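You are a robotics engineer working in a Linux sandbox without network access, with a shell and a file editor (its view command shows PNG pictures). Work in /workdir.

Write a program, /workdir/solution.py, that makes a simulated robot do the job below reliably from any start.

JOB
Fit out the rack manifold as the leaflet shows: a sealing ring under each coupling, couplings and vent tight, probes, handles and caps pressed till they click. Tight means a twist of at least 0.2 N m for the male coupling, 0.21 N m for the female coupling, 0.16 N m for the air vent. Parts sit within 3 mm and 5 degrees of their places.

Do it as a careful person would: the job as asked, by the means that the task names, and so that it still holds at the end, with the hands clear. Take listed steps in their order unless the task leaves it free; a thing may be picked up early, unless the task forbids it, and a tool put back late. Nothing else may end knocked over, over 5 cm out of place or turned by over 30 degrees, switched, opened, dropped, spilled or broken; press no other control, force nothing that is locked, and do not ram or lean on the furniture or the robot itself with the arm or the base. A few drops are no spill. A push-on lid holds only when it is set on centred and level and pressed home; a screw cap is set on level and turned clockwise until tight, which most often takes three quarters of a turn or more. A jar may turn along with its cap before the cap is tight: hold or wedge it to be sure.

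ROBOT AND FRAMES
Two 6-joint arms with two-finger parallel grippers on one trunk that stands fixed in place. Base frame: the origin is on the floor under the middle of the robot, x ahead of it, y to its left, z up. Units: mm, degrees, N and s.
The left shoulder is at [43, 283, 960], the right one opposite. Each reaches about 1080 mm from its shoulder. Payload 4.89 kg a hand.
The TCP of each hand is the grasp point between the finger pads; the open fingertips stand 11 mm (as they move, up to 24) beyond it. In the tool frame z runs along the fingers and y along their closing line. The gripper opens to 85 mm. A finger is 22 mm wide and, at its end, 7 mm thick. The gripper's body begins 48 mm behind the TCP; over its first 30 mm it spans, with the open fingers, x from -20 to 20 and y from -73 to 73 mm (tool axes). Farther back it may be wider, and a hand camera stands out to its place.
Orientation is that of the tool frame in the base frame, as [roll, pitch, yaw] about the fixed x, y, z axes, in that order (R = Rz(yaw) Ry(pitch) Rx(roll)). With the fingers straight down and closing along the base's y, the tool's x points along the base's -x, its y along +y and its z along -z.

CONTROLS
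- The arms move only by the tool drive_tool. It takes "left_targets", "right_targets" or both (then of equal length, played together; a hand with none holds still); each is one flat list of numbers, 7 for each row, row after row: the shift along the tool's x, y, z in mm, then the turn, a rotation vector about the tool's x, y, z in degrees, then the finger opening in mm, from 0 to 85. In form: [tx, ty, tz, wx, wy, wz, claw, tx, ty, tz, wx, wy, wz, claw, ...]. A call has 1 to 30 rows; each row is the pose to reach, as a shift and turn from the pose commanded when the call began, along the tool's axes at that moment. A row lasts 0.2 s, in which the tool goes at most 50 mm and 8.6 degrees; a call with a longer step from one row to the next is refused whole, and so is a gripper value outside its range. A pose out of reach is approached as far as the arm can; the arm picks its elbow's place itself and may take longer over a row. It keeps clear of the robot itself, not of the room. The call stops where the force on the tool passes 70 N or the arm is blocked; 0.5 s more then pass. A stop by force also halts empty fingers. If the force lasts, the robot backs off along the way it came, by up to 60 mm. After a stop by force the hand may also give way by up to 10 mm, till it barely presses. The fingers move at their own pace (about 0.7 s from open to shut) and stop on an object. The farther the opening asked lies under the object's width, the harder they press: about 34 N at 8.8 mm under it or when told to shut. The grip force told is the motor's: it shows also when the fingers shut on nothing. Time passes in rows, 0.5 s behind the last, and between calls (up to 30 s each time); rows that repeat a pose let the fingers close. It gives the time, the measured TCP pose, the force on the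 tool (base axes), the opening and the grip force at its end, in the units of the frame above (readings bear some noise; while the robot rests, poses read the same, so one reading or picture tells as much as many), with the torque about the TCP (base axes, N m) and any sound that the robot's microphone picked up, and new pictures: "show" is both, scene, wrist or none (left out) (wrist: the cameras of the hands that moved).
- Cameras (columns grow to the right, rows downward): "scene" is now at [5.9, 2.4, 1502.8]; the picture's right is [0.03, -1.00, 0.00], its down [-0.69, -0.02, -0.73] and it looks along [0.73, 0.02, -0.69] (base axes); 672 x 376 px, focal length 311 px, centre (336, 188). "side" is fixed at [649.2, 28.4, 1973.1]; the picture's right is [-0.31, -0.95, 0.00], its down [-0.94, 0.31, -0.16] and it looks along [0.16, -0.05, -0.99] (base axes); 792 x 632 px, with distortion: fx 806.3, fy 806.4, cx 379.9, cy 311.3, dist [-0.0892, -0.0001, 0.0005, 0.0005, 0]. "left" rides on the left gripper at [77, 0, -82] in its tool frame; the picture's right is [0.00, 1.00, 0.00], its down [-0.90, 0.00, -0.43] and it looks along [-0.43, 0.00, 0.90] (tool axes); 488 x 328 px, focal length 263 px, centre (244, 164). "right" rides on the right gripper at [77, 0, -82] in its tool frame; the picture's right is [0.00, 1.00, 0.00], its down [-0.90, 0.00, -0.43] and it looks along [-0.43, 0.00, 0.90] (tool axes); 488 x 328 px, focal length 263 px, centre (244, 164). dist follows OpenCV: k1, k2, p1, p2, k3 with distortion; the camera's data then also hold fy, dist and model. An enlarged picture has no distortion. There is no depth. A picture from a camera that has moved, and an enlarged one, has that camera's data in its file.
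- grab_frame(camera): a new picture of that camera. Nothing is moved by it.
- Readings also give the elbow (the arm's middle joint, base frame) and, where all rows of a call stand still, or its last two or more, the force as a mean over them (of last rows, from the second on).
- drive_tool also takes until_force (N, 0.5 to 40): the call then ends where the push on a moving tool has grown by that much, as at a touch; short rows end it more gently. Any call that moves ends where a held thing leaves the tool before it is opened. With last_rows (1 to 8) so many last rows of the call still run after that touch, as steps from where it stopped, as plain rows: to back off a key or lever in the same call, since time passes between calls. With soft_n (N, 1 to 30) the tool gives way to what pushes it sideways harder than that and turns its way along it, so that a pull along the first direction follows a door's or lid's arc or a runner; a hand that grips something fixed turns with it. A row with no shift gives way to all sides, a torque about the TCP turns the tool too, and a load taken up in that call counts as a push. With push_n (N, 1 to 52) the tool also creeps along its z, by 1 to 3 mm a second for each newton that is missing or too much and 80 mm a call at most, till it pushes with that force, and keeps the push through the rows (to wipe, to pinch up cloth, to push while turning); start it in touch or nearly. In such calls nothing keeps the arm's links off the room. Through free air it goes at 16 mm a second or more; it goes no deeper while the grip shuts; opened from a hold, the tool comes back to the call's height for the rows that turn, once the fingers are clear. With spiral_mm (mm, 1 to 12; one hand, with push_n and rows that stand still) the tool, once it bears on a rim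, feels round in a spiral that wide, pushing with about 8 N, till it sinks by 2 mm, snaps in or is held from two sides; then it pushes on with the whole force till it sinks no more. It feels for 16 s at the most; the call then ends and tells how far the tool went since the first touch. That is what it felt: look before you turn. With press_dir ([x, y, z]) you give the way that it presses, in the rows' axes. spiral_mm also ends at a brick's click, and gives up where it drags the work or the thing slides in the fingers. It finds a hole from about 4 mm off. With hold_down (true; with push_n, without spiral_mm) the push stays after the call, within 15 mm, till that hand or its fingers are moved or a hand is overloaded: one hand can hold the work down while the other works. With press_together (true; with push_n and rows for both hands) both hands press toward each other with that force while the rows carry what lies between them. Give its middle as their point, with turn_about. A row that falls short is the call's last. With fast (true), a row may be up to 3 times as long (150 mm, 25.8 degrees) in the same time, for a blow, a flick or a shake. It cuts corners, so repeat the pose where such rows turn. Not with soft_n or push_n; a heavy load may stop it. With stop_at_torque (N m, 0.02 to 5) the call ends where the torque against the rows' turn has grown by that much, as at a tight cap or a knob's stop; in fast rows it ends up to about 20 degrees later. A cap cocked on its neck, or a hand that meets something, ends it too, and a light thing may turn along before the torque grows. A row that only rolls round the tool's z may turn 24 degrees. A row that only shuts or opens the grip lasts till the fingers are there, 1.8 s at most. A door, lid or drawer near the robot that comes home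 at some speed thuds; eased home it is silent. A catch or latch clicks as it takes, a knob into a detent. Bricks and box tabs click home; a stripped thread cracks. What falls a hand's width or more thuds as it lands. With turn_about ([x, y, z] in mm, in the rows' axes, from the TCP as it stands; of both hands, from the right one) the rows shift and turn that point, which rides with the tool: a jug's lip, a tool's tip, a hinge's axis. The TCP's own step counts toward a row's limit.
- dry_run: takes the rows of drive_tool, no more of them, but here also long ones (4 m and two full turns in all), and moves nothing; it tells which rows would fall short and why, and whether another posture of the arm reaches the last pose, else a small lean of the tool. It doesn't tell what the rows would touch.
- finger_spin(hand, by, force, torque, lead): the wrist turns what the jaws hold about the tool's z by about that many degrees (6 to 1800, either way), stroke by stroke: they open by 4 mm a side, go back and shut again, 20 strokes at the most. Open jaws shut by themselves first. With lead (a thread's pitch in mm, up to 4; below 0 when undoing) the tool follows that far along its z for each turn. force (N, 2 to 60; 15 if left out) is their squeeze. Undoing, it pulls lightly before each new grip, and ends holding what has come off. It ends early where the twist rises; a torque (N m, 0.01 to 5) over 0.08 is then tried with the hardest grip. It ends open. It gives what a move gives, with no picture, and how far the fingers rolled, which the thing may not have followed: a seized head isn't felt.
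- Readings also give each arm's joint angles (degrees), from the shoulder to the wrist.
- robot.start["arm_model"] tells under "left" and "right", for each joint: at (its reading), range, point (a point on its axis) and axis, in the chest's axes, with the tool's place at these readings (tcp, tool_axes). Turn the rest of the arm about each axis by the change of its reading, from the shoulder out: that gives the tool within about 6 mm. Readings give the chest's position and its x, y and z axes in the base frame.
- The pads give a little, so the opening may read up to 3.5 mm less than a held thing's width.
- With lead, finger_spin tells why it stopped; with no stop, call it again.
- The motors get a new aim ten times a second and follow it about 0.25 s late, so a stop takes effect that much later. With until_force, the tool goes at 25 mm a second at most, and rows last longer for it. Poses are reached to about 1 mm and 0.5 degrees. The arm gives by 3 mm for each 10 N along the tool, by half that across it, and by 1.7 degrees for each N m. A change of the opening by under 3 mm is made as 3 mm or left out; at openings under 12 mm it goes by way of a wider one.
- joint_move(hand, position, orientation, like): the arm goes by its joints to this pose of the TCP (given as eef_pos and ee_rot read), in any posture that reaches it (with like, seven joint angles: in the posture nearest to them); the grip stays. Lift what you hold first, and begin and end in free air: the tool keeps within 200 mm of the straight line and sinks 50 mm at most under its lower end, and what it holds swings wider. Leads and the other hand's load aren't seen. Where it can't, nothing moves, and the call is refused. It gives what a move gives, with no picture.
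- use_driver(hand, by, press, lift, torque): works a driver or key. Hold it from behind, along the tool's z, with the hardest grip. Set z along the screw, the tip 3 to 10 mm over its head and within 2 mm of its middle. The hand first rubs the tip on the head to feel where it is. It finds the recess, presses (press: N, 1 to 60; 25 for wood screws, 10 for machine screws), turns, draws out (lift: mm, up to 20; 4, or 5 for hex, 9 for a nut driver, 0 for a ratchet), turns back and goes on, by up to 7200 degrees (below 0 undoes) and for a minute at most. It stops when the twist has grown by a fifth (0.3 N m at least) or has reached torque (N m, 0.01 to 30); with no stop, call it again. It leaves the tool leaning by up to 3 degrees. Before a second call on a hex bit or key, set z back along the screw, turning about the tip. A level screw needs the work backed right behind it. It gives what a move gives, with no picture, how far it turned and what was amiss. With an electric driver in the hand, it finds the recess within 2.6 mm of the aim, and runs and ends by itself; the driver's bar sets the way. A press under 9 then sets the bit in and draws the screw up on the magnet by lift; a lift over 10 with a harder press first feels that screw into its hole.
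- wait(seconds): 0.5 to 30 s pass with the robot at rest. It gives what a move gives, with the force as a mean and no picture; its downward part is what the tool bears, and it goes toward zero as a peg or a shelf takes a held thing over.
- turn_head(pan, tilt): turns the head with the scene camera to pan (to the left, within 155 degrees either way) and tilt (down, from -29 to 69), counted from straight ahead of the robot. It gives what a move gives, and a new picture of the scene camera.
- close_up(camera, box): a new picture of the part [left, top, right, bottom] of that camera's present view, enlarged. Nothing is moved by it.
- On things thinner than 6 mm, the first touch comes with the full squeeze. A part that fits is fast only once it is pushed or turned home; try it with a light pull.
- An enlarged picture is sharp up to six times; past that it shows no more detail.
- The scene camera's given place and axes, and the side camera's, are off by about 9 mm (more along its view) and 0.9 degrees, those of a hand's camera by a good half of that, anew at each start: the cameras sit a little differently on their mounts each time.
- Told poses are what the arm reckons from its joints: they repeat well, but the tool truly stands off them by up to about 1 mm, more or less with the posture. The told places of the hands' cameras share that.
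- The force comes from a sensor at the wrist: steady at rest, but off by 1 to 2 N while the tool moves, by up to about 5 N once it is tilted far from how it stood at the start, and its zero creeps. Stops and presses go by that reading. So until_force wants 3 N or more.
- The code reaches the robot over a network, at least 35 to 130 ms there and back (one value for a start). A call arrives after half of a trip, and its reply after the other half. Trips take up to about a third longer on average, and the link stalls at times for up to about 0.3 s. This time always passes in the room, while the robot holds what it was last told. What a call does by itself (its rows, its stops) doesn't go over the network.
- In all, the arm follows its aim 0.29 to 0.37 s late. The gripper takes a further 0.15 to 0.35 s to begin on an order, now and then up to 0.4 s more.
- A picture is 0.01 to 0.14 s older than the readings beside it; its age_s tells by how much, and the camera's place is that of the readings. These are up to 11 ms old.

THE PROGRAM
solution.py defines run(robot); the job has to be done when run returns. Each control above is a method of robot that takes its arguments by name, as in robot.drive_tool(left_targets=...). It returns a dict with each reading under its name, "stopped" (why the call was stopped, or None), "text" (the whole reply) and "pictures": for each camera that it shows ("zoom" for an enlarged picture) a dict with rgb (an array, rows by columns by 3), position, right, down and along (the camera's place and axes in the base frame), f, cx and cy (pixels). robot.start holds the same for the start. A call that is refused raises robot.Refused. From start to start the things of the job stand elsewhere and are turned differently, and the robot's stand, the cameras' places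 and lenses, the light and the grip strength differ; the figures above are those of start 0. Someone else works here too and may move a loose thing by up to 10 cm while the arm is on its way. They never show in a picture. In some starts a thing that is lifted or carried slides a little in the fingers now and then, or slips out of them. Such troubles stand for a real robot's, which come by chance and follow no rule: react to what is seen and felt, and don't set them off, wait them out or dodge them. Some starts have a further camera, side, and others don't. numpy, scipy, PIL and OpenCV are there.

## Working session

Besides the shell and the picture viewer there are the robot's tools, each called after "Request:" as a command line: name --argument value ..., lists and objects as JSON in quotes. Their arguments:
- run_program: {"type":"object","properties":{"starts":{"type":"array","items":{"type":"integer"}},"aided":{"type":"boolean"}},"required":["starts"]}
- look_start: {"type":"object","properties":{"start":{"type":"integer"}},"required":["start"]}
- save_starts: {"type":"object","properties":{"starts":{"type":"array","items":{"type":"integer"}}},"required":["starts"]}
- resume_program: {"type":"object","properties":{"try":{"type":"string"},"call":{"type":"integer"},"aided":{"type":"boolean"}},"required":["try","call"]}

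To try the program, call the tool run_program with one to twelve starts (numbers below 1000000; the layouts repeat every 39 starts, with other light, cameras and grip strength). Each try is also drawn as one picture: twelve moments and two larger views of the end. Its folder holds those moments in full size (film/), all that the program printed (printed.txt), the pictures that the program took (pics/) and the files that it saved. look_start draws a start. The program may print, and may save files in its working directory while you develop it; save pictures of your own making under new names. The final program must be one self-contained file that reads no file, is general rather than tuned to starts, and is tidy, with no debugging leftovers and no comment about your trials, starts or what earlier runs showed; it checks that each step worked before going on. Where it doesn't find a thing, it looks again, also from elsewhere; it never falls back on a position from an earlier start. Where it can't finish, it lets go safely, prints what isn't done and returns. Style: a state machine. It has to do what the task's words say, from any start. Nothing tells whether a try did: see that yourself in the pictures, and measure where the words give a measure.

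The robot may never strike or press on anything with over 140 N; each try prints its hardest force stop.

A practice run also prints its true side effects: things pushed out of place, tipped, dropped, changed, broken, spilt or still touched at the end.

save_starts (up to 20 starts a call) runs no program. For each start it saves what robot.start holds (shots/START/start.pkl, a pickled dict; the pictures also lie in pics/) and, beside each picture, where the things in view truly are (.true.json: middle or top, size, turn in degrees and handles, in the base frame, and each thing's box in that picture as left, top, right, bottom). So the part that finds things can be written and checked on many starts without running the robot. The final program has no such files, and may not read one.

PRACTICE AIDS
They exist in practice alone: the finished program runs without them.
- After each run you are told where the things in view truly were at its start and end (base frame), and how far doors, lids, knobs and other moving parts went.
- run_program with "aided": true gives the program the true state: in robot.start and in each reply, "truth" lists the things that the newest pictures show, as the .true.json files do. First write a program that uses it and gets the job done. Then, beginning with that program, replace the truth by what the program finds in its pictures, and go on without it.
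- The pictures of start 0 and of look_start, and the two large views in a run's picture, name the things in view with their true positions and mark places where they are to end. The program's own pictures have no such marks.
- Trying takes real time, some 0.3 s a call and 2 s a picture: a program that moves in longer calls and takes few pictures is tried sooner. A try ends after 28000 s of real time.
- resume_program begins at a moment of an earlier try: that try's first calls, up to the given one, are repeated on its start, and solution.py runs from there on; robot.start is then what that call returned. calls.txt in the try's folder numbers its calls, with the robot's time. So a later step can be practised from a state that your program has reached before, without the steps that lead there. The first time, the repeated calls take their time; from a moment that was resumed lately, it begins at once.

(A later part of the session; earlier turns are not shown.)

```bash
cd /workdir && cat src/e_fitting.py src/f_parts.py
```

```text
# ---------------------------------------------------------------------------
# Fitting shapes to pictures
# ---------------------------------------------------------------------------

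def hull_of(view, points):
    """The outline of a convex lump in a picture: its pixels and the indices of the points."""
    pixels = view.project(points).clip(-2e4, 2e4)
    order = cv2.convexHull(pixels.astype(np.float32), returnPoints=False)[:, 0]
    return pixels[order], order


def fill(image, pixels, value):
    cv2.fillConvexPoly(image, np.round(pixels * 16).astype(np.int32), value, shift=4)


def cover(view, lumps, margin):
    """The pixels that these convex lumps cover, widened by a margin in pixels."""
    mask = np.zeros(view.rgb.shape[:2], np.uint8)
    for points in lumps:
        if (apply(inverse(view.pose), points)[:, 2] > 5).any():
            fill(mask, hull_of(view, points)[0], 1)
    return cv2.distanceTransform(1 - mask, cv2.DIST_L2, 3) <= margin


def lookup(image, pixels, outside=0):
    p = np.round(pixels).astype(int)
    within = ((p >= 0) & (p < image.shape[1::-1])).all(-1)
    p = p * within[..., None]
    return np.where(within, image[p[..., 1], p[..., 0]], outside)


def hidden_from(view, point, things):
    """The pixels in which other things stand between the camera and the point's surroundings."""
    line = point + np.outer(np.geomspace(2, 0.85 * norm(view.eye - point), 24), unit(view.eye - point))
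    lumps = []
    for thing in list(things) + view.gripper:
        gaps = thing.gaps(line)
        ahead = gaps.min(0) < np.minimum(gaps[0] - 0.7, 70)
        lumps += [apply(thing.pose, piece.corners) for piece, near in zip(thing.shape.pieces, ahead) if near]
    return cover(view, lumps, 1.5 + 0.8 * view.scale(point))


@dataclass
class Border:
    """Points of a shape that lie on the border of one paint in one picture."""
    view: View
    paint: str
    points: np.ndarray
    pixels: np.ndarray
    normals: np.ndarray


def draw(shape, T, view, spacing):
    """The picture of a shape as the numbers of its pieces, and the borders of its paints."""
    eye = apply(inverse(T), view.eye)
    labels = np.zeros(view.rgb.shape[:2], np.uint8)
    hulls = [hull_of(view, apply(T, piece.corners)) for piece in shape.pieces]
    distance = np.maximum(abs(eye[2] - shape.middles[:, 2]) - shape.halves[:, 2], 0) + 1e-3 * norm(eye - shape.middles)
    paints = np.array([""] + [piece.paint for piece in shape.pieces])
    for k in sorted(range(len(hulls)), key=lambda k: (paints[k + 1] == "hole", -distance[k])):
        fill(labels, hulls[k][0], k + 1)
    step = max(spacing * view.scale(apply(T, shape.middle)), 2.0)
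    borders = []
    for k, (piece, (pixels, order)) in enumerate(zip(shape.pieces, hulls)):
        sides = np.roll(pixels, -1, 0) - pixels
        ends = np.cumsum(norm(sides))
        if piece.paint == "hole" or ends[-1] < 4:
            continue
        at = np.linspace(0, ends[-1], int(np.clip(ends[-1] / step, 6, 200)), endpoint=False)
        i = np.searchsorted(ends, at, side="right")
        corners = piece.corners[order]
        left = ((ends[i] - at) / norm(sides[i]))[:, None]
        points = corners[i] * left + np.roll(corners, -1, 0)[i] * (1 - left)
        p, n = view.project(apply(T, points)), unit(sides[i][:, ::-1] * (1, -1))
        inner, outer = lookup(labels, p - 1.6 * n, k + 1), lookup(labels, p + 1.6 * n)
        seen = (inner == k + 1) & (paints[outer] != piece.paint) & ((outer == 0) | (piece.paint != "steel"))
        borders.append(Border(view, piece.paint, points[seen], p[seen], n[seen]))
    return labels, [b for b in borders if len(b.points)]


@dataclass
class Match:
    """Border points, where the picture has them, and how much each counts."""
    view: View
    points: np.ndarray
    pixels: np.ndarray
    normals: np.ndarray
    weights: np.ndarray

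    def misses(self, T):
        """How far each point lies off its edge, in mm."""
        placed = apply(T, self.points)
        return ((self.view.project(placed) - self.pixels) * self.normals).sum(1) / self.view.scale(placed[0])


def match(border, T, reach, hidden=None):
    """Looks for a border's edge within so many mm; None where all of it is out of sight."""
    view = border.view
    seen = view.shows(apply(T, border.points), 3)
    if hidden is not None:
        seen &= ~lookup(hidden, border.pixels, True)
    if not seen.any():
        return None
    pixels, normals = border.pixels[seen], border.normals[seen]
    scale = view.scale(apply(T, border.points[0]))
    offsets, strength = find_edges(view.edges(border.paint), pixels, normals, max(reach * scale, 1.5))
    weights = ((strength - 0.1) / 0.25).clip(0, 1) * min(scale / 2, 1) * (0.35 if border.paint == "steel" else 1)
    return Match(view, border.points[seen], pixels + normals * offsets[:, None], normals, weights)


def adjust(misses, start, slack, weights, noise):
    """Robust least squares from the start; slack is the expected size of each parameter."""
    x, slack = np.array(start, float), np.asarray(slack, float)
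    r = misses(x)
    J = np.stack([(misses(x + 0.01 * e) - r) / 0.01 for e in np.eye(len(x))], 1)
    for _ in range(4):
        left = r + J @ (x - start)
        w = weights / (noise ** 2 + left ** 2) / 6
        x = x - np.linalg.solve((J.T * w) @ J + np.diag(slack ** -2), (J.T * w) @ left + x / slack ** 2)
    return x


def refine(shape, T, sights, slack, reaches=(4, 3, 2, 1.5, 1, 1), axes=np.eye(3)):
    """Moves a pose onto the edges. Sights are pairs of a view and its hidden pixels; slack is along the axes."""
    pivot = pose(apply(T, shape.middle), axes)
    rest = inverse(pivot) @ T
    moved = lambda x: pivot @ twist(x) @ rest
    x = np.zeros(6)
    for reach in reaches:
        at = moved(x)
        matches = [match(border, at, reach, hidden) for view, hidden in sights
                   for border in draw(shape, at, view, shape.radius / 14)[1]]
        matches = [m for m in matches if m]
        if not matches:
            break

        def misses(x):
            at = moved(x)
            return np.concatenate([m.misses(at) for m in matches])
        x = adjust(misses, x, slack, np.concatenate([m.weights for m in matches]), reach / 4)
    return moved(x)


def judge(shape, T, sights):
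    """How well a pose explains the pictures, from 0 to 1, and the share of the shape that is in sight."""
    right = area = backed = length = in_sight = 0.0
    for view, hidden in sights:
        labels, borders = draw(shape, T, view, shape.radius / 14)
        scale = view.scale(apply(T, shape.middle))
        whole = view.shows(apply(T, shape.corners)).mean()
        in_sight = max(in_sight, whole * (~hidden)[labels > 0].mean() if labels.any() else 0.0)
        for k, piece in enumerate(shape.pieces):
            values = view.contrasts.get(piece.paint, labels)[(labels == k + 1) & ~hidden]
            if piece.paint != "hole":
                weight = (0.5 if piece.paint in ("steel", "black") else 1.0) / scale ** 2
                right, area = right + weight * (values > 0.4).sum(), area + weight * len(values)
        for m in filter(None, (match(border, T, 2.0, hidden) for border in borders)):
            on_edge = np.exp(-(m.misses(T) / (0.7 + 0.8 / scale)) ** 2)
            worth = max(m.weights.max(), 0.2)
            backed, length = backed + (on_edge * m.weights).sum(), length + worth * len(on_edge)
    return (right / area * backed / length if area and length else 0.0), in_sight


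def search(shape, starts, shifts, sights, keep):
    """The poses that fit best among these, each tried with all the shifts."""
    blurred, found = {}, []
    for T in starts:
        score, count = np.zeros(len(shifts)), np.zeros(len(shifts))
        middle = apply(T, shape.middle)
        for k, (view, hidden) in enumerate(sights):
            scale = view.scale(middle)
            moves = (view.project(middle + shifts) - view.project(middle))[:, None]
            for border in draw(shape, T, view, shape.radius / 7)[1]:
                if (k, border.paint) not in blurred:
                    image = cv2.GaussianBlur(view.share(border.paint), (0, 0), max(shape.radius / 35 * scale, 0.5))
                    blurred[k, border.paint] = np.where(hidden, np.nan, image)
                image, step = blurred[k, border.paint], border.normals * scale * min(shape.radius / 12, 6)
                inner, outer = (lookup(image, border.pixels + moves + side * step, np.nan) for side in (-1, 1))
                gain = inner - outer + 0.3 * (inner - 1)
                weight = 0.6 if border.paint == "steel" else 1.0
                score, count = score + weight * np.nansum(gain, 1), count + weight * (0.7 * np.isfinite(gain) + 0.3).sum(1)
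        best = np.argmax(score / np.maximum(count, 1))
        found.append((score[best] / max(count[best], 1), shifted(T, shifts[best])))
    return sorted(found, key=lambda f: -f[0])[:keep]


def find_rims(view, centre, rims, reach, hidden):
    """Where concentric rims (radius, height) lie near this centre, and the share of them that shows an edge."""
    scale, ray = view.scale(centre), unit(centre - view.eye)
    points = np.vstack([circle(radius, z, count=48) for radius, z in rims])
    tangents = unit(np.cross(EZ, points))
    normals = unit(view.project(centre + points + 0.1 * tangents) - view.project(centre + points))[:, ::-1] * (1, -1)
    light = np.log(cv2.GaussianBlur(view.colours.mean(2), (0, 0), max(0.14 * scale, 0.8)))
    slopes = [np.where(hidden, 0, cv2.Sobel(light, cv2.CV_32F, *way) * scale / 8) for way in ((1, 0), (0, 1))]
    steps = np.arange(-reach * scale, reach * scale + 1, max(0.3 * scale, 1.0))
    moves = np.stack(np.meshgrid(steps, steps), -1).reshape(-1, 1, 2)
    best = (-1.0, centre)
    for depth in np.arange(-1.5, 1.6, 0.75) * reach * (reach > 4):
        at = centre + ray * depth
        pixels = view.project(at + points)[::2] + moves
        slope = sum(lookup(s, pixels) * normals[::2, k] for k, s in enumerate(slopes))
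        score = np.minimum(abs(slope), 0.15).mean(1)
        if score.max() > best[0]:
            found = view.eye + view.rays(view.project(at) + moves[score.argmax(), 0]) * norm(at - view.eye)
            best = (score.max(), found)
    at, support = best[1], 0.0
    for near in (0.7, 0.5, 0.4):
        pixels = view.project(at + points)
        offsets, strength = find_edges(np.log(view.colours), pixels, normals, max(near * scale, 1.2))
        weights = ((strength - 0.04) / 0.12).clip(0, 1) * ~lookup(hidden, pixels, True)
        edge = Match(view, points, pixels + normals * offsets[:, None], normals, weights)
        at = at + adjust(lambda x: edge.misses(pose(at + x)), np.zeros(3), (3, 3, 3), weights, 0.15)
        support = (weights * (abs(edge.misses(pose(at))) < 0.1 + 0.7 / scale)).mean()
    return view.on_level(view.project(at), centre[2]), support


# ---------------------------------------------------------------------------
# The parts and their places on the manifold
# ---------------------------------------------------------------------------

@dataclass(frozen=True)
class Port:
    """A place on the manifold: its top in the manifold's frame, and the rims that show there."""
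    x: float
    y: float
    z: float
    rims: tuple = ()

    @property
    def top(self):
        return np.array([self.x, self.y, self.z])


MALE_PORTS = {c: Port(MALE_X, y, 66.4, ((13.8, 0), (15.45, 0), (9.6, -1.4))) for c, y in BAR_Y.items()}
FEMALE_PORTS = {c: Port(FEMALE_X, y, 66.4, ((16.0, 0), (17.67, 0), (11.7, -1.4))) for c, y in BAR_Y.items()}
WELLS = {c: Port(WELL_X, y, 74.0, ((4.64, 0), (8.03, 0))) for c, y in BAR_Y.items()}
VALVES = {c: Port(VALVE_X, y, 71.0) for c, y in BAR_Y.items()}
VENT_PORT = Port(VENT_X, BAR_Y["red"], 64.0, ((7.85, 0), (12.05, 0)))
RIMMED_PORTS = [*MALE_PORTS.values(), *FEMALE_PORTS.values(), *WELLS.values(), VENT_PORT]

ON_FOOT, ON_SIDE, ON_FLAT, ON_HEAD = np.eye(3), turn(EY, 90), turn(EX, 90), turn(EX, 180)


@dataclass(frozen=True, eq=False)
class Hold:
    """A patch by which two pads can take a part; on a round section it is a line, good from all sides."""
    width: float
    across: np.ndarray
    middle: tuple
    half: tuple
    cost: float = 0.0
    is_round: bool = False


def section(diameter, low, high, cost=0.0):
    return Hold(diameter, EY, (0, 0, (low + high) / 2), (0, 0, (high - low) / 2), cost, True)


def end_faces(length, radius):
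    return Hold(length, EZ, (0, 0, length / 2), (radius, radius, 0), 3.0)


@dataclass(frozen=True, eq=False)
class Kind:
    """Rests are the ways it may lie, each with the headings that look different.

    It is fitted by its first hold, taken from above with the fingertips at the height tips.
    """
    name: str
    build: object
    rests: tuple
    tips: float
    holds: tuple


ALL_ROUND, HALF_ROUND = range(0, 360, 15), range(0, 180, 15)
COUPLING_RESTS = (ON_SIDE, ALL_ROUND), (ON_FOOT, (0, 20, 40)), (ON_HEAD, (0, 20, 40))
CAP_RESTS = (ON_FOOT, (0,)), (ON_SIDE, HALF_ROUND)
HANDLE_RESTS = (ON_FLAT, ALL_ROUND), (ON_FOOT, HALF_ROUND), (ON_HEAD, HALF_ROUND)

SMALL_RING = Kind("small ring", sealing_ring(24.4, 17), ((ON_FOOT, (0,)),), -0.7, (section(24.4, 0, 2.8),))
LARGE_RING = Kind("large ring", sealing_ring(29, 21.3), ((ON_FOOT, (0,)),), -0.7, (section(29, 0, 2.8),))
MALE = Kind("male coupling", male_coupling, COUPLING_RESTS, 27.0,
            (section(22, 25, 37), section(12, 37, 56), section(16.4, 1, 11, 2), end_faces(57, 4)))
FEMALE = Kind("female coupling", female_coupling, COUPLING_RESTS, 28.0,
              (section(28.6, 26, 47), section(24.6, 48, 60, 1), section(20.6, 1, 11, 2), end_faces(61, 8)))
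VENT = Kind("air vent", air_vent, COUPLING_RESTS, 30.0, (section(32, 20.5, 53.5), end_faces(63.5, 4)))
PROBE = Kind("probe", probe, ((ON_SIDE, ALL_ROUND), (ON_FOOT, (0,))), 26.0,
             (section(18, 20, 45), section(12, 46, 55, 1), end_faces(55, 3)))
HANDLE = Kind("handle", valve_handle, HANDLE_RESTS, 3.0,
              (Hold(15, EY, (0, 0, 6.2), (11, 0, 6)), Hold(50, EX, (0, 0, 17), (0, 3.7, 4)),
               Hold(20, EZ, (0, 0, 10), (8, 5, 0), 2)))
SMALL_CAP = Kind("small cap", dust_cap(21, 20), CAP_RESTS, 6.0, (section(21, 0.5, 19.5), end_faces(20, 8)))
LARGE_CAP = Kind("large cap", dust_cap(32, 15), CAP_RESTS, 3.0, (section(32, 0.5, 14.5), end_faces(15, 12)))
RINGS = SMALL_RING, LARGE_RING


class Part(Thing):
    def __init__(self, kind, colour):
        super().__init__(f"{colour} {kind.name}", kind.build(colour))
        self.kind, self.colour = kind, colour
        self.quality = 0.0
        self.seat = None

    def end_for_end(self):
        """The half turn that swaps its ends and leaves its coloured stretch in place."""
        heights = np.concatenate([piece.corners[:, 2] for piece in self.shape.pieces if piece.paint == self.colour])
        return pose((0, 0, heights.min() + heights.max()), ON_HEAD)

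    def resting(self, x, y, level):
        """The poses in which it may rest with its middle over this point."""
        for rest, headings in self.kind.rests:
            height = -((self.shape.corners - self.shape.middle) @ rest[2]).min()
            for yaw in headings:
                yield pose((x, y, level + height), turn(EZ, yaw) @ rest) @ pose(-self.shape.middle)


def make_parts():
    parts = [Part(kind, colour) for kind in (MALE, FEMALE, HANDLE, SMALL_CAP, LARGE_CAP) for colour in BAR_Y]
    pairs = (SMALL_RING, "green"), (LARGE_RING, "orange"), (PROBE, "white")
    return parts + [Part(VENT, "brass")] + [Part(kind, colour) for kind, colour in pairs * 2]
```

```bash
cd /workdir && cat src/g_world.py src/h_arm.py
```

```text
# ---------------------------------------------------------------------------
# What is known of the table and the things on it
# ---------------------------------------------------------------------------

DEBUG = False


class World:
    AREA = np.array([(400.0, -720.0), (1160.0, 720.0)])
    MISTAKEN_FOR = {"red": ("red",), "blue": ("blue",), "brass": ("brass", "orange", "tan"),
                    "orange": ("orange", "brass", "tan", "red"), "green": ("green", "brass"),
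                    "white": ("white", "steel", "tan", "print", "hand")}

    def __init__(self):
        self.level = 740.0
        self.manifold = Thing("manifold", manifold_shape())
        self.fixtures = []
        self.table = ConvexHull(list(itertools.product(*self.AREA.T))).equations
        self.parts = make_parts()

    def known(self, *without):
        return [t for t in [self.manifold] + self.fixtures + self.parts if t.pose is not None and t not in without]

    def loose(self):
        return [part for part in self.parts if part.seat is None]

    def place(self, port):
        return apply(self.manifold.pose, port.top)

    def move_manifold(self, T):
        self.manifold.pose = T
        for part in self.parts:
            if part.seat is not None:
                part.pose = T @ part.seat

    def gaps(self, points, things, limit=25.0):
        """The distance of each point from these things, up to the limit."""
        flat = np.reshape(points, (-1, 3))
        gaps = np.full(len(flat), limit)
        low, high = flat.min(0), flat.max(0)
        for thing in things:
            if norm(thing.middle - thing.middle.clip(low, high)) < thing.shape.radius + limit:
                local = apply(inverse(thing.pose), flat)
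                near = ((local > thing.shape.low - limit) & (local < thing.shape.high + limit)).all(1)
                gaps[near] = np.minimum(gaps[near], thing.shape.gaps(local[near]).min(-1))
        return gaps.reshape(np.shape(points)[:-1])

    def clearance(self, points, things, limit=25.0):
        return np.minimum(self.gaps(points, things, limit), points[..., 2] - self.level)

    def on_table(self, points, margin):
        return (points[..., :2] @ self.table[:, :2].T + self.table[:, 2] < -margin).all(-1)

    def sights(self, views, point, *without):
        """The views that show this point best, one for each eye, each with its hidden pixels."""
        def worth(view):
            centred = 1 - (abs(view.project(point) / view.size * 2 - 1) ** 4).max()
            return view.scale(point) * centred
        best = {tuple(np.round(v.eye / 20)): v for v in sorted((v for v in views if v.shows(point, 2)), key=worth)}
        return [(view, hidden_from(view, point, self.known(*without))) for view in sorted(best.values(), key=worth)[::-1][:3]]

    def settle(self, part, start, sights, thorough=False):
        """The part's best pose near this one, how good it is and how much of it is in sight."""
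        lean = 2 if part.kind in RINGS else 18 if len(sights) > 1 else 6
        slack = (8, 8, 6 if len(sights) > 1 else 2, lean, lean, 25)
        pivot = pose(apply(start, part.shape.middle))
        tilts = [(0, 0)] + [(a, b) for a in (-22, 0, 22) for b in (-22, 0, 22) if thorough and (a or b)]
        results = []
        for a, b in tilts:
            T = pivot @ twist([0, 0, 2 * bool(a or b), a, b, 0]) @ inverse(pivot) @ start
            T = refine(part.shape, T, sights, slack)
            quality, seen = judge(part.shape, T, sights)
            sunk = -self.clearance(apply(T, part.shape.skin(5.0)), [self.manifold] + self.fixtures, 3.0).min()
            results.append((T, quality - 0.05 * max(sunk - 2.5, 0) - 0.01 * bool(a or b), seen))
        return max(results, key=lambda r: r[1])

    def confirm(self, views):
        """Measures the loose parts that two of these views should show; those that have gone become unknown."""
        for part in self.loose():
            sights = self.sights(views, part.middle, part) if part.pose is not None else []
            sights = [sight for sight in sights if judge(part.shape, part.pose, [sight])[1] > 0.6]
            if sights:
                T, quality, _ = self.settle(part, part.pose, sights)
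                if quality < max(0.4, part.quality - 0.2):
                    part.pose, part.quality = None, 0.0
                elif len(sights) > 1:
                    part.pose, part.quality = T, quality
                    yield part

    def strays(self, view, colour):
        """The patches of a colour that no known thing accounts for, as (size in mm2, place, pixels)."""
        lumps = [apply(t.pose, p.corners) for t in self.known() + view.gripper for p in t.shape.pieces
                 if p.paint in self.MISTAKEN_FOR[colour]]
        scale = view.scale(view.on_level(view.size / 2, self.level))
        mask = (view.contrasts[colour] > 0.6) & ~cover(view, lumps, 2 + 3 * scale)
        count, labels, stats, centres = cv2.connectedComponentsWithStats(mask.astype(np.uint8))
        found, tall = [], [fixture for fixture in self.fixtures if fixture.name != "tray"]
        for k in range(1, count):
            point = view.on_level(centres[k], self.level + 14)
            size = stats[k, cv2.CC_STAT_AREA] / view.scale(point) ** 2
            if 60 < size < 4000 and self.on_table(point, 0) and self.gaps(point, tall) > -2:
                found.append((size, point, np.argwhere(labels == k)[:, ::-1].astype(np.float32)))
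        return found

    def levels_under(self, view, pixel):
        """The heights on which a part at this pixel may rest, from the lowest up."""
        heights = np.arange(self.level + 80, self.level, -1.0)
        points = np.array([view.on_level(pixel, z + 4) - 4 * EZ for z in heights])
        inside = self.gaps(points, [self.manifold] + self.fixtures) < 0.5
        top = heights[inside.argmax()] if inside.any() else self.level
        return sorted({self.level, top} | ({self.level + 10, self.level + 20} if 5 < top - self.level < 25 else set()))

    def identify(self, views, view, pixels, parts):
        """The part and pose that best explain a patch, as (quality, part, pose)."""
        levels = self.levels_under(view, pixels.mean(0))
        centre = view.on_level(pixels.mean(0), levels[-1] + 6)
        outline = cv2.convexHull(pixels)
        reach = np.ptp(pixels, axis=0).max() / view.scale(centre) / 2 + 3
        steps = np.arange(-reach, reach, 2.2)
        shifts = np.array([(x, y, 0) for x in steps for y in steps])
        margin = -2.5 * view.scale(centre)
        shifts = shifts[[cv2.pointPolygonTest(outline, tuple(p), True) > margin for p in view.project(centre + shifts)]]
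        sights, results = self.sights(views, centre), []
        for part in parts if sights else []:
            starts = []
            for level in levels:
                for T in part.resting(0, 0, level):
                    middle = view.on_level(pixels.mean(0), apply(T, part.shape.middle)[2])
                    starts.append(shifted(T, middle * (1, 1, 0)))
            fits = [self.settle(part, start, sights) for score, start in search(part.shape, starts, shifts, sights[:2], 3)
                    if score > 0.12]
            if fits:
                if part.kind not in RINGS:
                    fits.append(self.settle(part, max(fits, key=lambda fit: fit[1])[0] @ part.end_for_end(), sights))
                T, quality, seen = max(fits, key=lambda fit: fit[1])
                if 0.25 < quality < 0.7:
                    T, quality, seen = self.settle(part, T, sights, True)
                explained = (lookup(draw(part.shape, T, view, 9)[0], pixels) > 0).mean()
                results.append((quality * min(seen / 0.6, 1), explained, part, T))
        if DEBUG: print('  identify', centre, [(p.name, round(q, 2), round(e, 2)) for q, e, p, T in results])
        quality, _, part, T = max(results, key=lambda r: r[0] * (0.3 + r[1]), default=(0.0, 0.0, None, None))
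        return quality, part, T

    def take_stock(self, views):
        """Brings the loose parts up to date with these close views."""
        settled = list(self.confirm(views))
        for colour in self.MISTAKEN_FOR:
            tried = []
            while open_parts := [p for p in self.loose() if p.colour == colour and p not in settled]:
                patches = [(size, point, view, pixels) for view in views for size, point, pixels in self.strays(view, colour)
                           if all(norm(point - p) > 14 for p in tried) and view.shows(point, 20 * view.scale(point))
                           and len(self.sights(views, point)) > 1]
                if not patches:
                    break
                _, point, view, pixels = max(patches, key=lambda patch: patch[0])
                open_parts.sort(key=lambda p: 0.0 if p.pose is None else norm(p.middle - point), reverse=True)
                quality, part, T = self.identify(views, view, pixels, list({p.kind: p for p in open_parts}.values()))
                if part is not None and quality > (0.4 if part.pose is None else 0.55):
                    part.pose, part.quality = T, quality
                    settled.append(part)
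                else:
                    tried.append(point)

# ---------------------------------------------------------------------------
# The robot's arms and cameras
# ---------------------------------------------------------------------------

class Setback(Exception):
    """A step did not work out; the state machine decides how to go on."""


class Link:
    """Passes calls to the robot and keeps its newest readings."""

    def __init__(self, robot):
        self.robot = robot
        self.readings = dict(robot.start)

    def call(self, control, **arguments):
        try:
            reply = getattr(self.robot, control)(**arguments)
        except self.robot.Refused as refusal:
            raise Setback(f"{control} was refused: {refusal}") from None
        self.readings.update(reply)
        return reply


class Camera:
    def __init__(self, link, name):
        self.link, self.name = link, name
        self.mount = np.eye(4)
        self.whole = View(link.robot.start["pictures"][name])
        self.balance = colour_balance(self.whole.rgb)

    def told(self):
        return self.whole.told

    def develop(self, picture):
        return View(picture, self.mount, self.balance)

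    def outlook(self, told=None):
        """The camera's whole field as it stands now, without taking a picture."""
        view = copy.copy(self.whole)
        view.told, view.mount = self.told() if told is None else told, self.mount
        return view

    def picture(self):
        return self.develop(self.link.call("grab_frame", camera=self.name)["pictures"][self.name])

    def close_up(self, point, height):
        """An enlarged picture that covers this many mm round the point."""
        view = self.outlook()
        share = np.clip(height * view.scale(point) / view.size[1], 1 / 6, 1.0)
        if share > 0.9:
            return self.picture()
        half = view.size * share / 2
        centre = np.clip(view.project(point) + 0.5, half, view.size - half)
        box = np.clip(np.r_[centre - half, centre + half], 0, np.r_[view.size, view.size])
        reply = self.link.call("close_up", camera=self.name, box=box.tolist())
        return self.develop(reply["pictures"]["zoom"])


class HandCamera(Camera):
    def __init__(self, link, arm):
        super().__init__(link, arm.name)
        self.arm = arm
        self.in_tool = inverse(arm.pose) @ self.whole.told

    def told(self):
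        return self.arm.pose @ self.in_tool

    def develop(self, picture):
        view, opening = super().develop(picture), round(min(self.arm.opening, 85))
        view.gripper = [Thing("hand", shape, self.arm.pose) for shape in (finger_shape(opening), link_shape(opening))]
        if self.arm.load:
            view.gripper.append(Thing("load", self.arm.load.shape, self.arm.pose @ self.arm.load.pose))
        return view


class Arm:
    ROW_MM, ROW_DEGREES, ROWS = 46.0, 8.2, 30

    def __init__(self, link, name, world):
        self.link, self.name, self.world = link, name, world
        self.load = None
        self.sign = 1.0 if name == "left" else -1.0
        self.model = Kinematics(link.readings["arm_model"][name], np.array(link.readings["chest position"]))
        self.aim, self.claw = self.pose, min(self.opening, 85.0)
        self.camera = HandCamera(link, self)
        self.base = self.model.base * self.model.mirror

    def reading(self, what):
        return np.array(self.link.readings[f"{self.name}_{what}"], float)

    @property
    def pose(self):
        return pose(self.reading("eef_pos"), Rotation.from_euler("xyz", self.reading("ee_rot"), degrees=True).as_matrix())

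    @property
    def opening(self):
        return float(self.reading("opening"))

    @property
    def force(self):
        return self.reading("ft_force")

    def act(self, control, **arguments):
        """A control that moves the hand by itself."""
        reply = self.link.call(control, hand=self.name, **arguments)
        self.aim, self.claw = self.pose, min(self.opening, 85.0)
        return reply

    def drive(self, poses, claw=None, **options):
        """Plays these poses as rows and returns the last reply; the first stop ends the move."""
        self.claw = self.claw if claw is None else float(np.clip(claw, 0, 85))
        poses = list(poses)
        while True:
            rows = [untwist(inverse(self.aim) @ p) for p in poses[:self.ROWS]]
            count = next((k for k, row in enumerate(rows) if k and norm(row[3:]) > 150), len(rows))
            targets = np.c_[rows[:count], np.full(count, self.claw)].ravel().tolist()
            reply = self.link.call("drive_tool", **{f"{self.name}_targets": targets}, **options)
            self.aim, poses = poses[count - 1], poses[count:]
            miss = untwist(inverse(self.aim) @ self.pose)
            free = norm(self.force) < 4
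            if reply["stopped"] or "push_n" in options or (free and (norm(miss[:3]) > 1.5 or norm(miss[3:]) > 1)):
                self.aim = self.pose
            if reply["stopped"] or not poses:
                return reply

    def rows_to(self, start, goal, step=ROW_MM):
        change = untwist(inverse(start) @ goal)
        count = math.ceil(max(norm(change[:3]) / step, norm(change[3:]) / self.ROW_DEGREES, 1))
        return [start @ twist(change * k / count) for k in range(1, count + 1)]

    def rows_through(self, goals, step=ROW_MM):
        rows = [self.aim]
        for goal in goals:
            rows += self.rows_to(rows[-1], goal, step)
        return rows[1:]

    def glide(self, *goals, claw=None, step=ROW_MM):
        """Straight lines through free air."""
        stop = self.drive(self.rows_through(goals, step), claw)["stopped"]
        if stop:
            raise Setback(f"the {self.name} arm was stopped: {stop}")

    def swing(self, start, goal):
        """Poses from start to goal with the joints moving evenly."""
        first, last = self.model.solve(start)[0], self.model.solve(goal)[0]
        change = untwist(inverse(start) @ goal)
        count = math.ceil(max(norm(change[:3]) / self.ROW_MM, norm(change[3:]) / self.ROW_DEGREES, 1))
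        while True:
            rows = [self.model.forward(first + (last - first) * k / count) for k in range(count + 1)]
            steps = np.array([untwist(inverse(a) @ b) for a, b in zip(rows, rows[1:])])
            excess = max(norm(steps[:, :3]).max() / self.ROW_MM, norm(steps[:, 3:]).max() / self.ROW_DEGREES)
            if excess <= 1:
                return rows[1:]
            count = max(count + 1, int(count * excess))

    def settle(self, goal):
        """Goes to the goal and works the arm's slack out as far as it can."""
        if norm(self.aim[:3, 3] - goal[:3, 3]) > 0.01:
            self.glide(goal)
        for _ in range(3):
            miss = goal[:3, 3] - self.pose[:3, 3]
            if norm(miss) > 0.5:
                self.drive([shifted(self.aim, 0.5 * miss)])

    def feel(self, goal, force, step=4.0):
        """Goes toward the goal until it touches something; tells whether it did."""
        return bool(self.drive(self.rows_to(self.aim, goal, step), until_force=force)["stopped"])

    def set_claw(self, opening):
        self.drive([self.aim] * 2, opening)
        return self.opening

    def rest(self, seconds=0.5):
        return self.link.call("wait", seconds=seconds)

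    def room(self, poses, opening, things, load=None, spacing=14.0, fingers=True, table=True):
        """The least distance of the arm, its hand and a load from the table and the things, for each pose."""
        shapes = [hand_shape(), link_shape(round(opening))] + [finger_shape(round(opening))] * fingers
        points = [shape.skin(spacing) for shape in shapes] + ([apply(load.pose, load.shape.skin(spacing / 2))] if load else [])
        placed = carried(poses, np.vstack(points))
        joints = self.model.solve(poses)[2]
        along = np.array([(1, 0, 0, 0), (0, 1, 0, 0), (0, 0, 1, 0), (0, 0, 0.8, 0.2), (0, 0, 0.6, 0.4), (0, 0, 0.3, 0.7)])
        links = self.world.clearance(along @ joints, things, 95.0) - 68
        hand = (self.world.clearance if table else self.world.gaps)(placed, things)
        return np.minimum(hand.min(-1), links.min(-1))

    def lifted(self, T):
        """Poses within reach over this one, from the lowest up."""
        inward = unit((self.base - T[:3, 3]) * (1, 1, 0))
        for height in (0, 50, 100, 170, 260):
            options = [shifted(T, height * EZ + back * inward) for back in (0, 30, 70, 130) if back <= height]
            yield from itertools.islice((option for option in options if self.model.reaches(option, 4)), 1)

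    def route(self, start, goal, opening):
        """Rows from start to goal that keep clear of everything, or None."""
        things = self.world.known()
        room = lambda rows: self.room(rows, opening, things, self.load, 22.0).min()
        ends = []
        for T in (start, goal):
            least = min(room([T]) - 1.5, 4.0)
            ends.append([top for top in self.lifted(T) if room(self.rows_to(T, top, 8.0)) > least] or [T])
        for a, b in sorted(itertools.product(*ends), key=lambda ab: ab[0][2, 3] + ab[1][2, 3]):
            rows = self.swing(a, b)
            halves = [blend(p, q, 0.5) for p, q in zip([a] + rows, rows)]
            needed = 18.0 if len(rows) > 3 else min(18.0, room([a, b]) - 2)
            if self.model.reaches(np.array(rows), 2).all() and room(rows + halves) > needed:
                up = self.rows_to(start, a) + [a] if norm(a[:3, 3] - start[:3, 3]) > 1 else []
                down = [b] + self.rows_to(b, goal) if norm(b[:3, 3] - goal[:3, 3]) > 1 else []
                return up + rows + down
        return None

    def travel(self, goal, claw=None):
        """Goes to a free pose by a way that touches nothing."""
        opening = max(self.opening, claw or 0.0)
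        rows = self.route(self.aim, goal, opening)
        if rows is None:
            home = pose((520, 300 * self.sign, self.world.level + 300), frame(-EZ, EY))
            legs = self.route(self.aim, home, opening), self.route(home, goal, opening)
            if None in legs:
                raise Setback(f"no free way for the {self.name} arm")
            rows = legs[0] + legs[1]
        stop = self.drive(rows + [goal], claw)["stopped"]
        if stop:
            raise Setback(f"the {self.name} arm was stopped: {stop}")

    def park(self):
        self.travel(pose((400, 600 * self.sign, self.world.level + 270), frame(-EZ, EY)))

    def effort(self, poses, start=None):
        """Roughly the seconds that it takes to get to these poses."""
        start = self.aim if start is None else start
        turned = abs(self.model.solve(poses)[0] - self.model.solve(start)[0]).max(-1)
        return np.maximum(turned / 40, norm(np.asarray(poses)[..., :3, 3] - start[:3, 3]) / 230)

    def vantage(self, point, distance, apart_from=(), ignoring=()):
        """A pose from which the camera looks down at the point, well apart from the given eyes."""
        camera = self.camera.in_tool @ self.camera.mount
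        out = unit((point - self.base) * (1, 1, 0))
        leans = [turn(np.cross(out, EZ), a) @ turn(out, b) for a, b in
                 ((0, 0), (-12, 0), (12, 0), (25, 0), (38, 0), (0, 18), (0, -18), (25, 18), (25, -18))]
        turns = np.array([lean @ frame(-EZ, heading(yaw)) for lean in leans for yaw in range(0, 360, 30)])
        aims = unit([(u, v, 1) for u in (-0.3, 0, 0.3) for v in (-0.25, -0.05)])
        rays = np.einsum("nij,aj->nai", turns @ camera[:3, :3], aims).reshape(-1, 3)
        poses = np.tile(np.eye(4), (len(rays), 1, 1))
        poses[:, :3, :3] = np.repeat(turns, len(aims), 0)
        poses[:, :3, 3] = point - rays * distance - poses[:, :3, :3] @ camera[:3, 3]
        cost = (np.degrees(np.arccos(-rays[:, 2])) / 16) ** 2 + self.effort(poses)
        for eye in apart_from:
            cost += (np.maximum(32 - np.degrees(np.arccos((rays @ unit(point - eye)).clip(-1, 1))), 0) / 4) ** 2
        things = self.world.known(*ignoring)
        lines = point - rays[:, None] * np.arange(15, 130, 8.0)[:, None]
        cost += 0.5 * np.maximum(16 - self.world.gaps(lines, things).min(1), 0)
        for k in np.argsort(np.where(self.model.reaches(poses, 12), cost, np.inf))[:60]:
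            if self.model.reaches(poses[k], 12) and self.room([poses[k]], 85, self.world.known(), self.load, 22.0) > 12:
                return poses[k]
        raise Setback(f"the {self.name} arm finds no place to look from")

    def look(self, point, distance, height, apart_from=(), ignoring=()):
        """Goes and takes a picture that covers this many mm round the point."""
        goal = self.vantage(point, distance, apart_from, ignoring)
        self.travel(goal)
        return self.camera.close_up(point, height)
```

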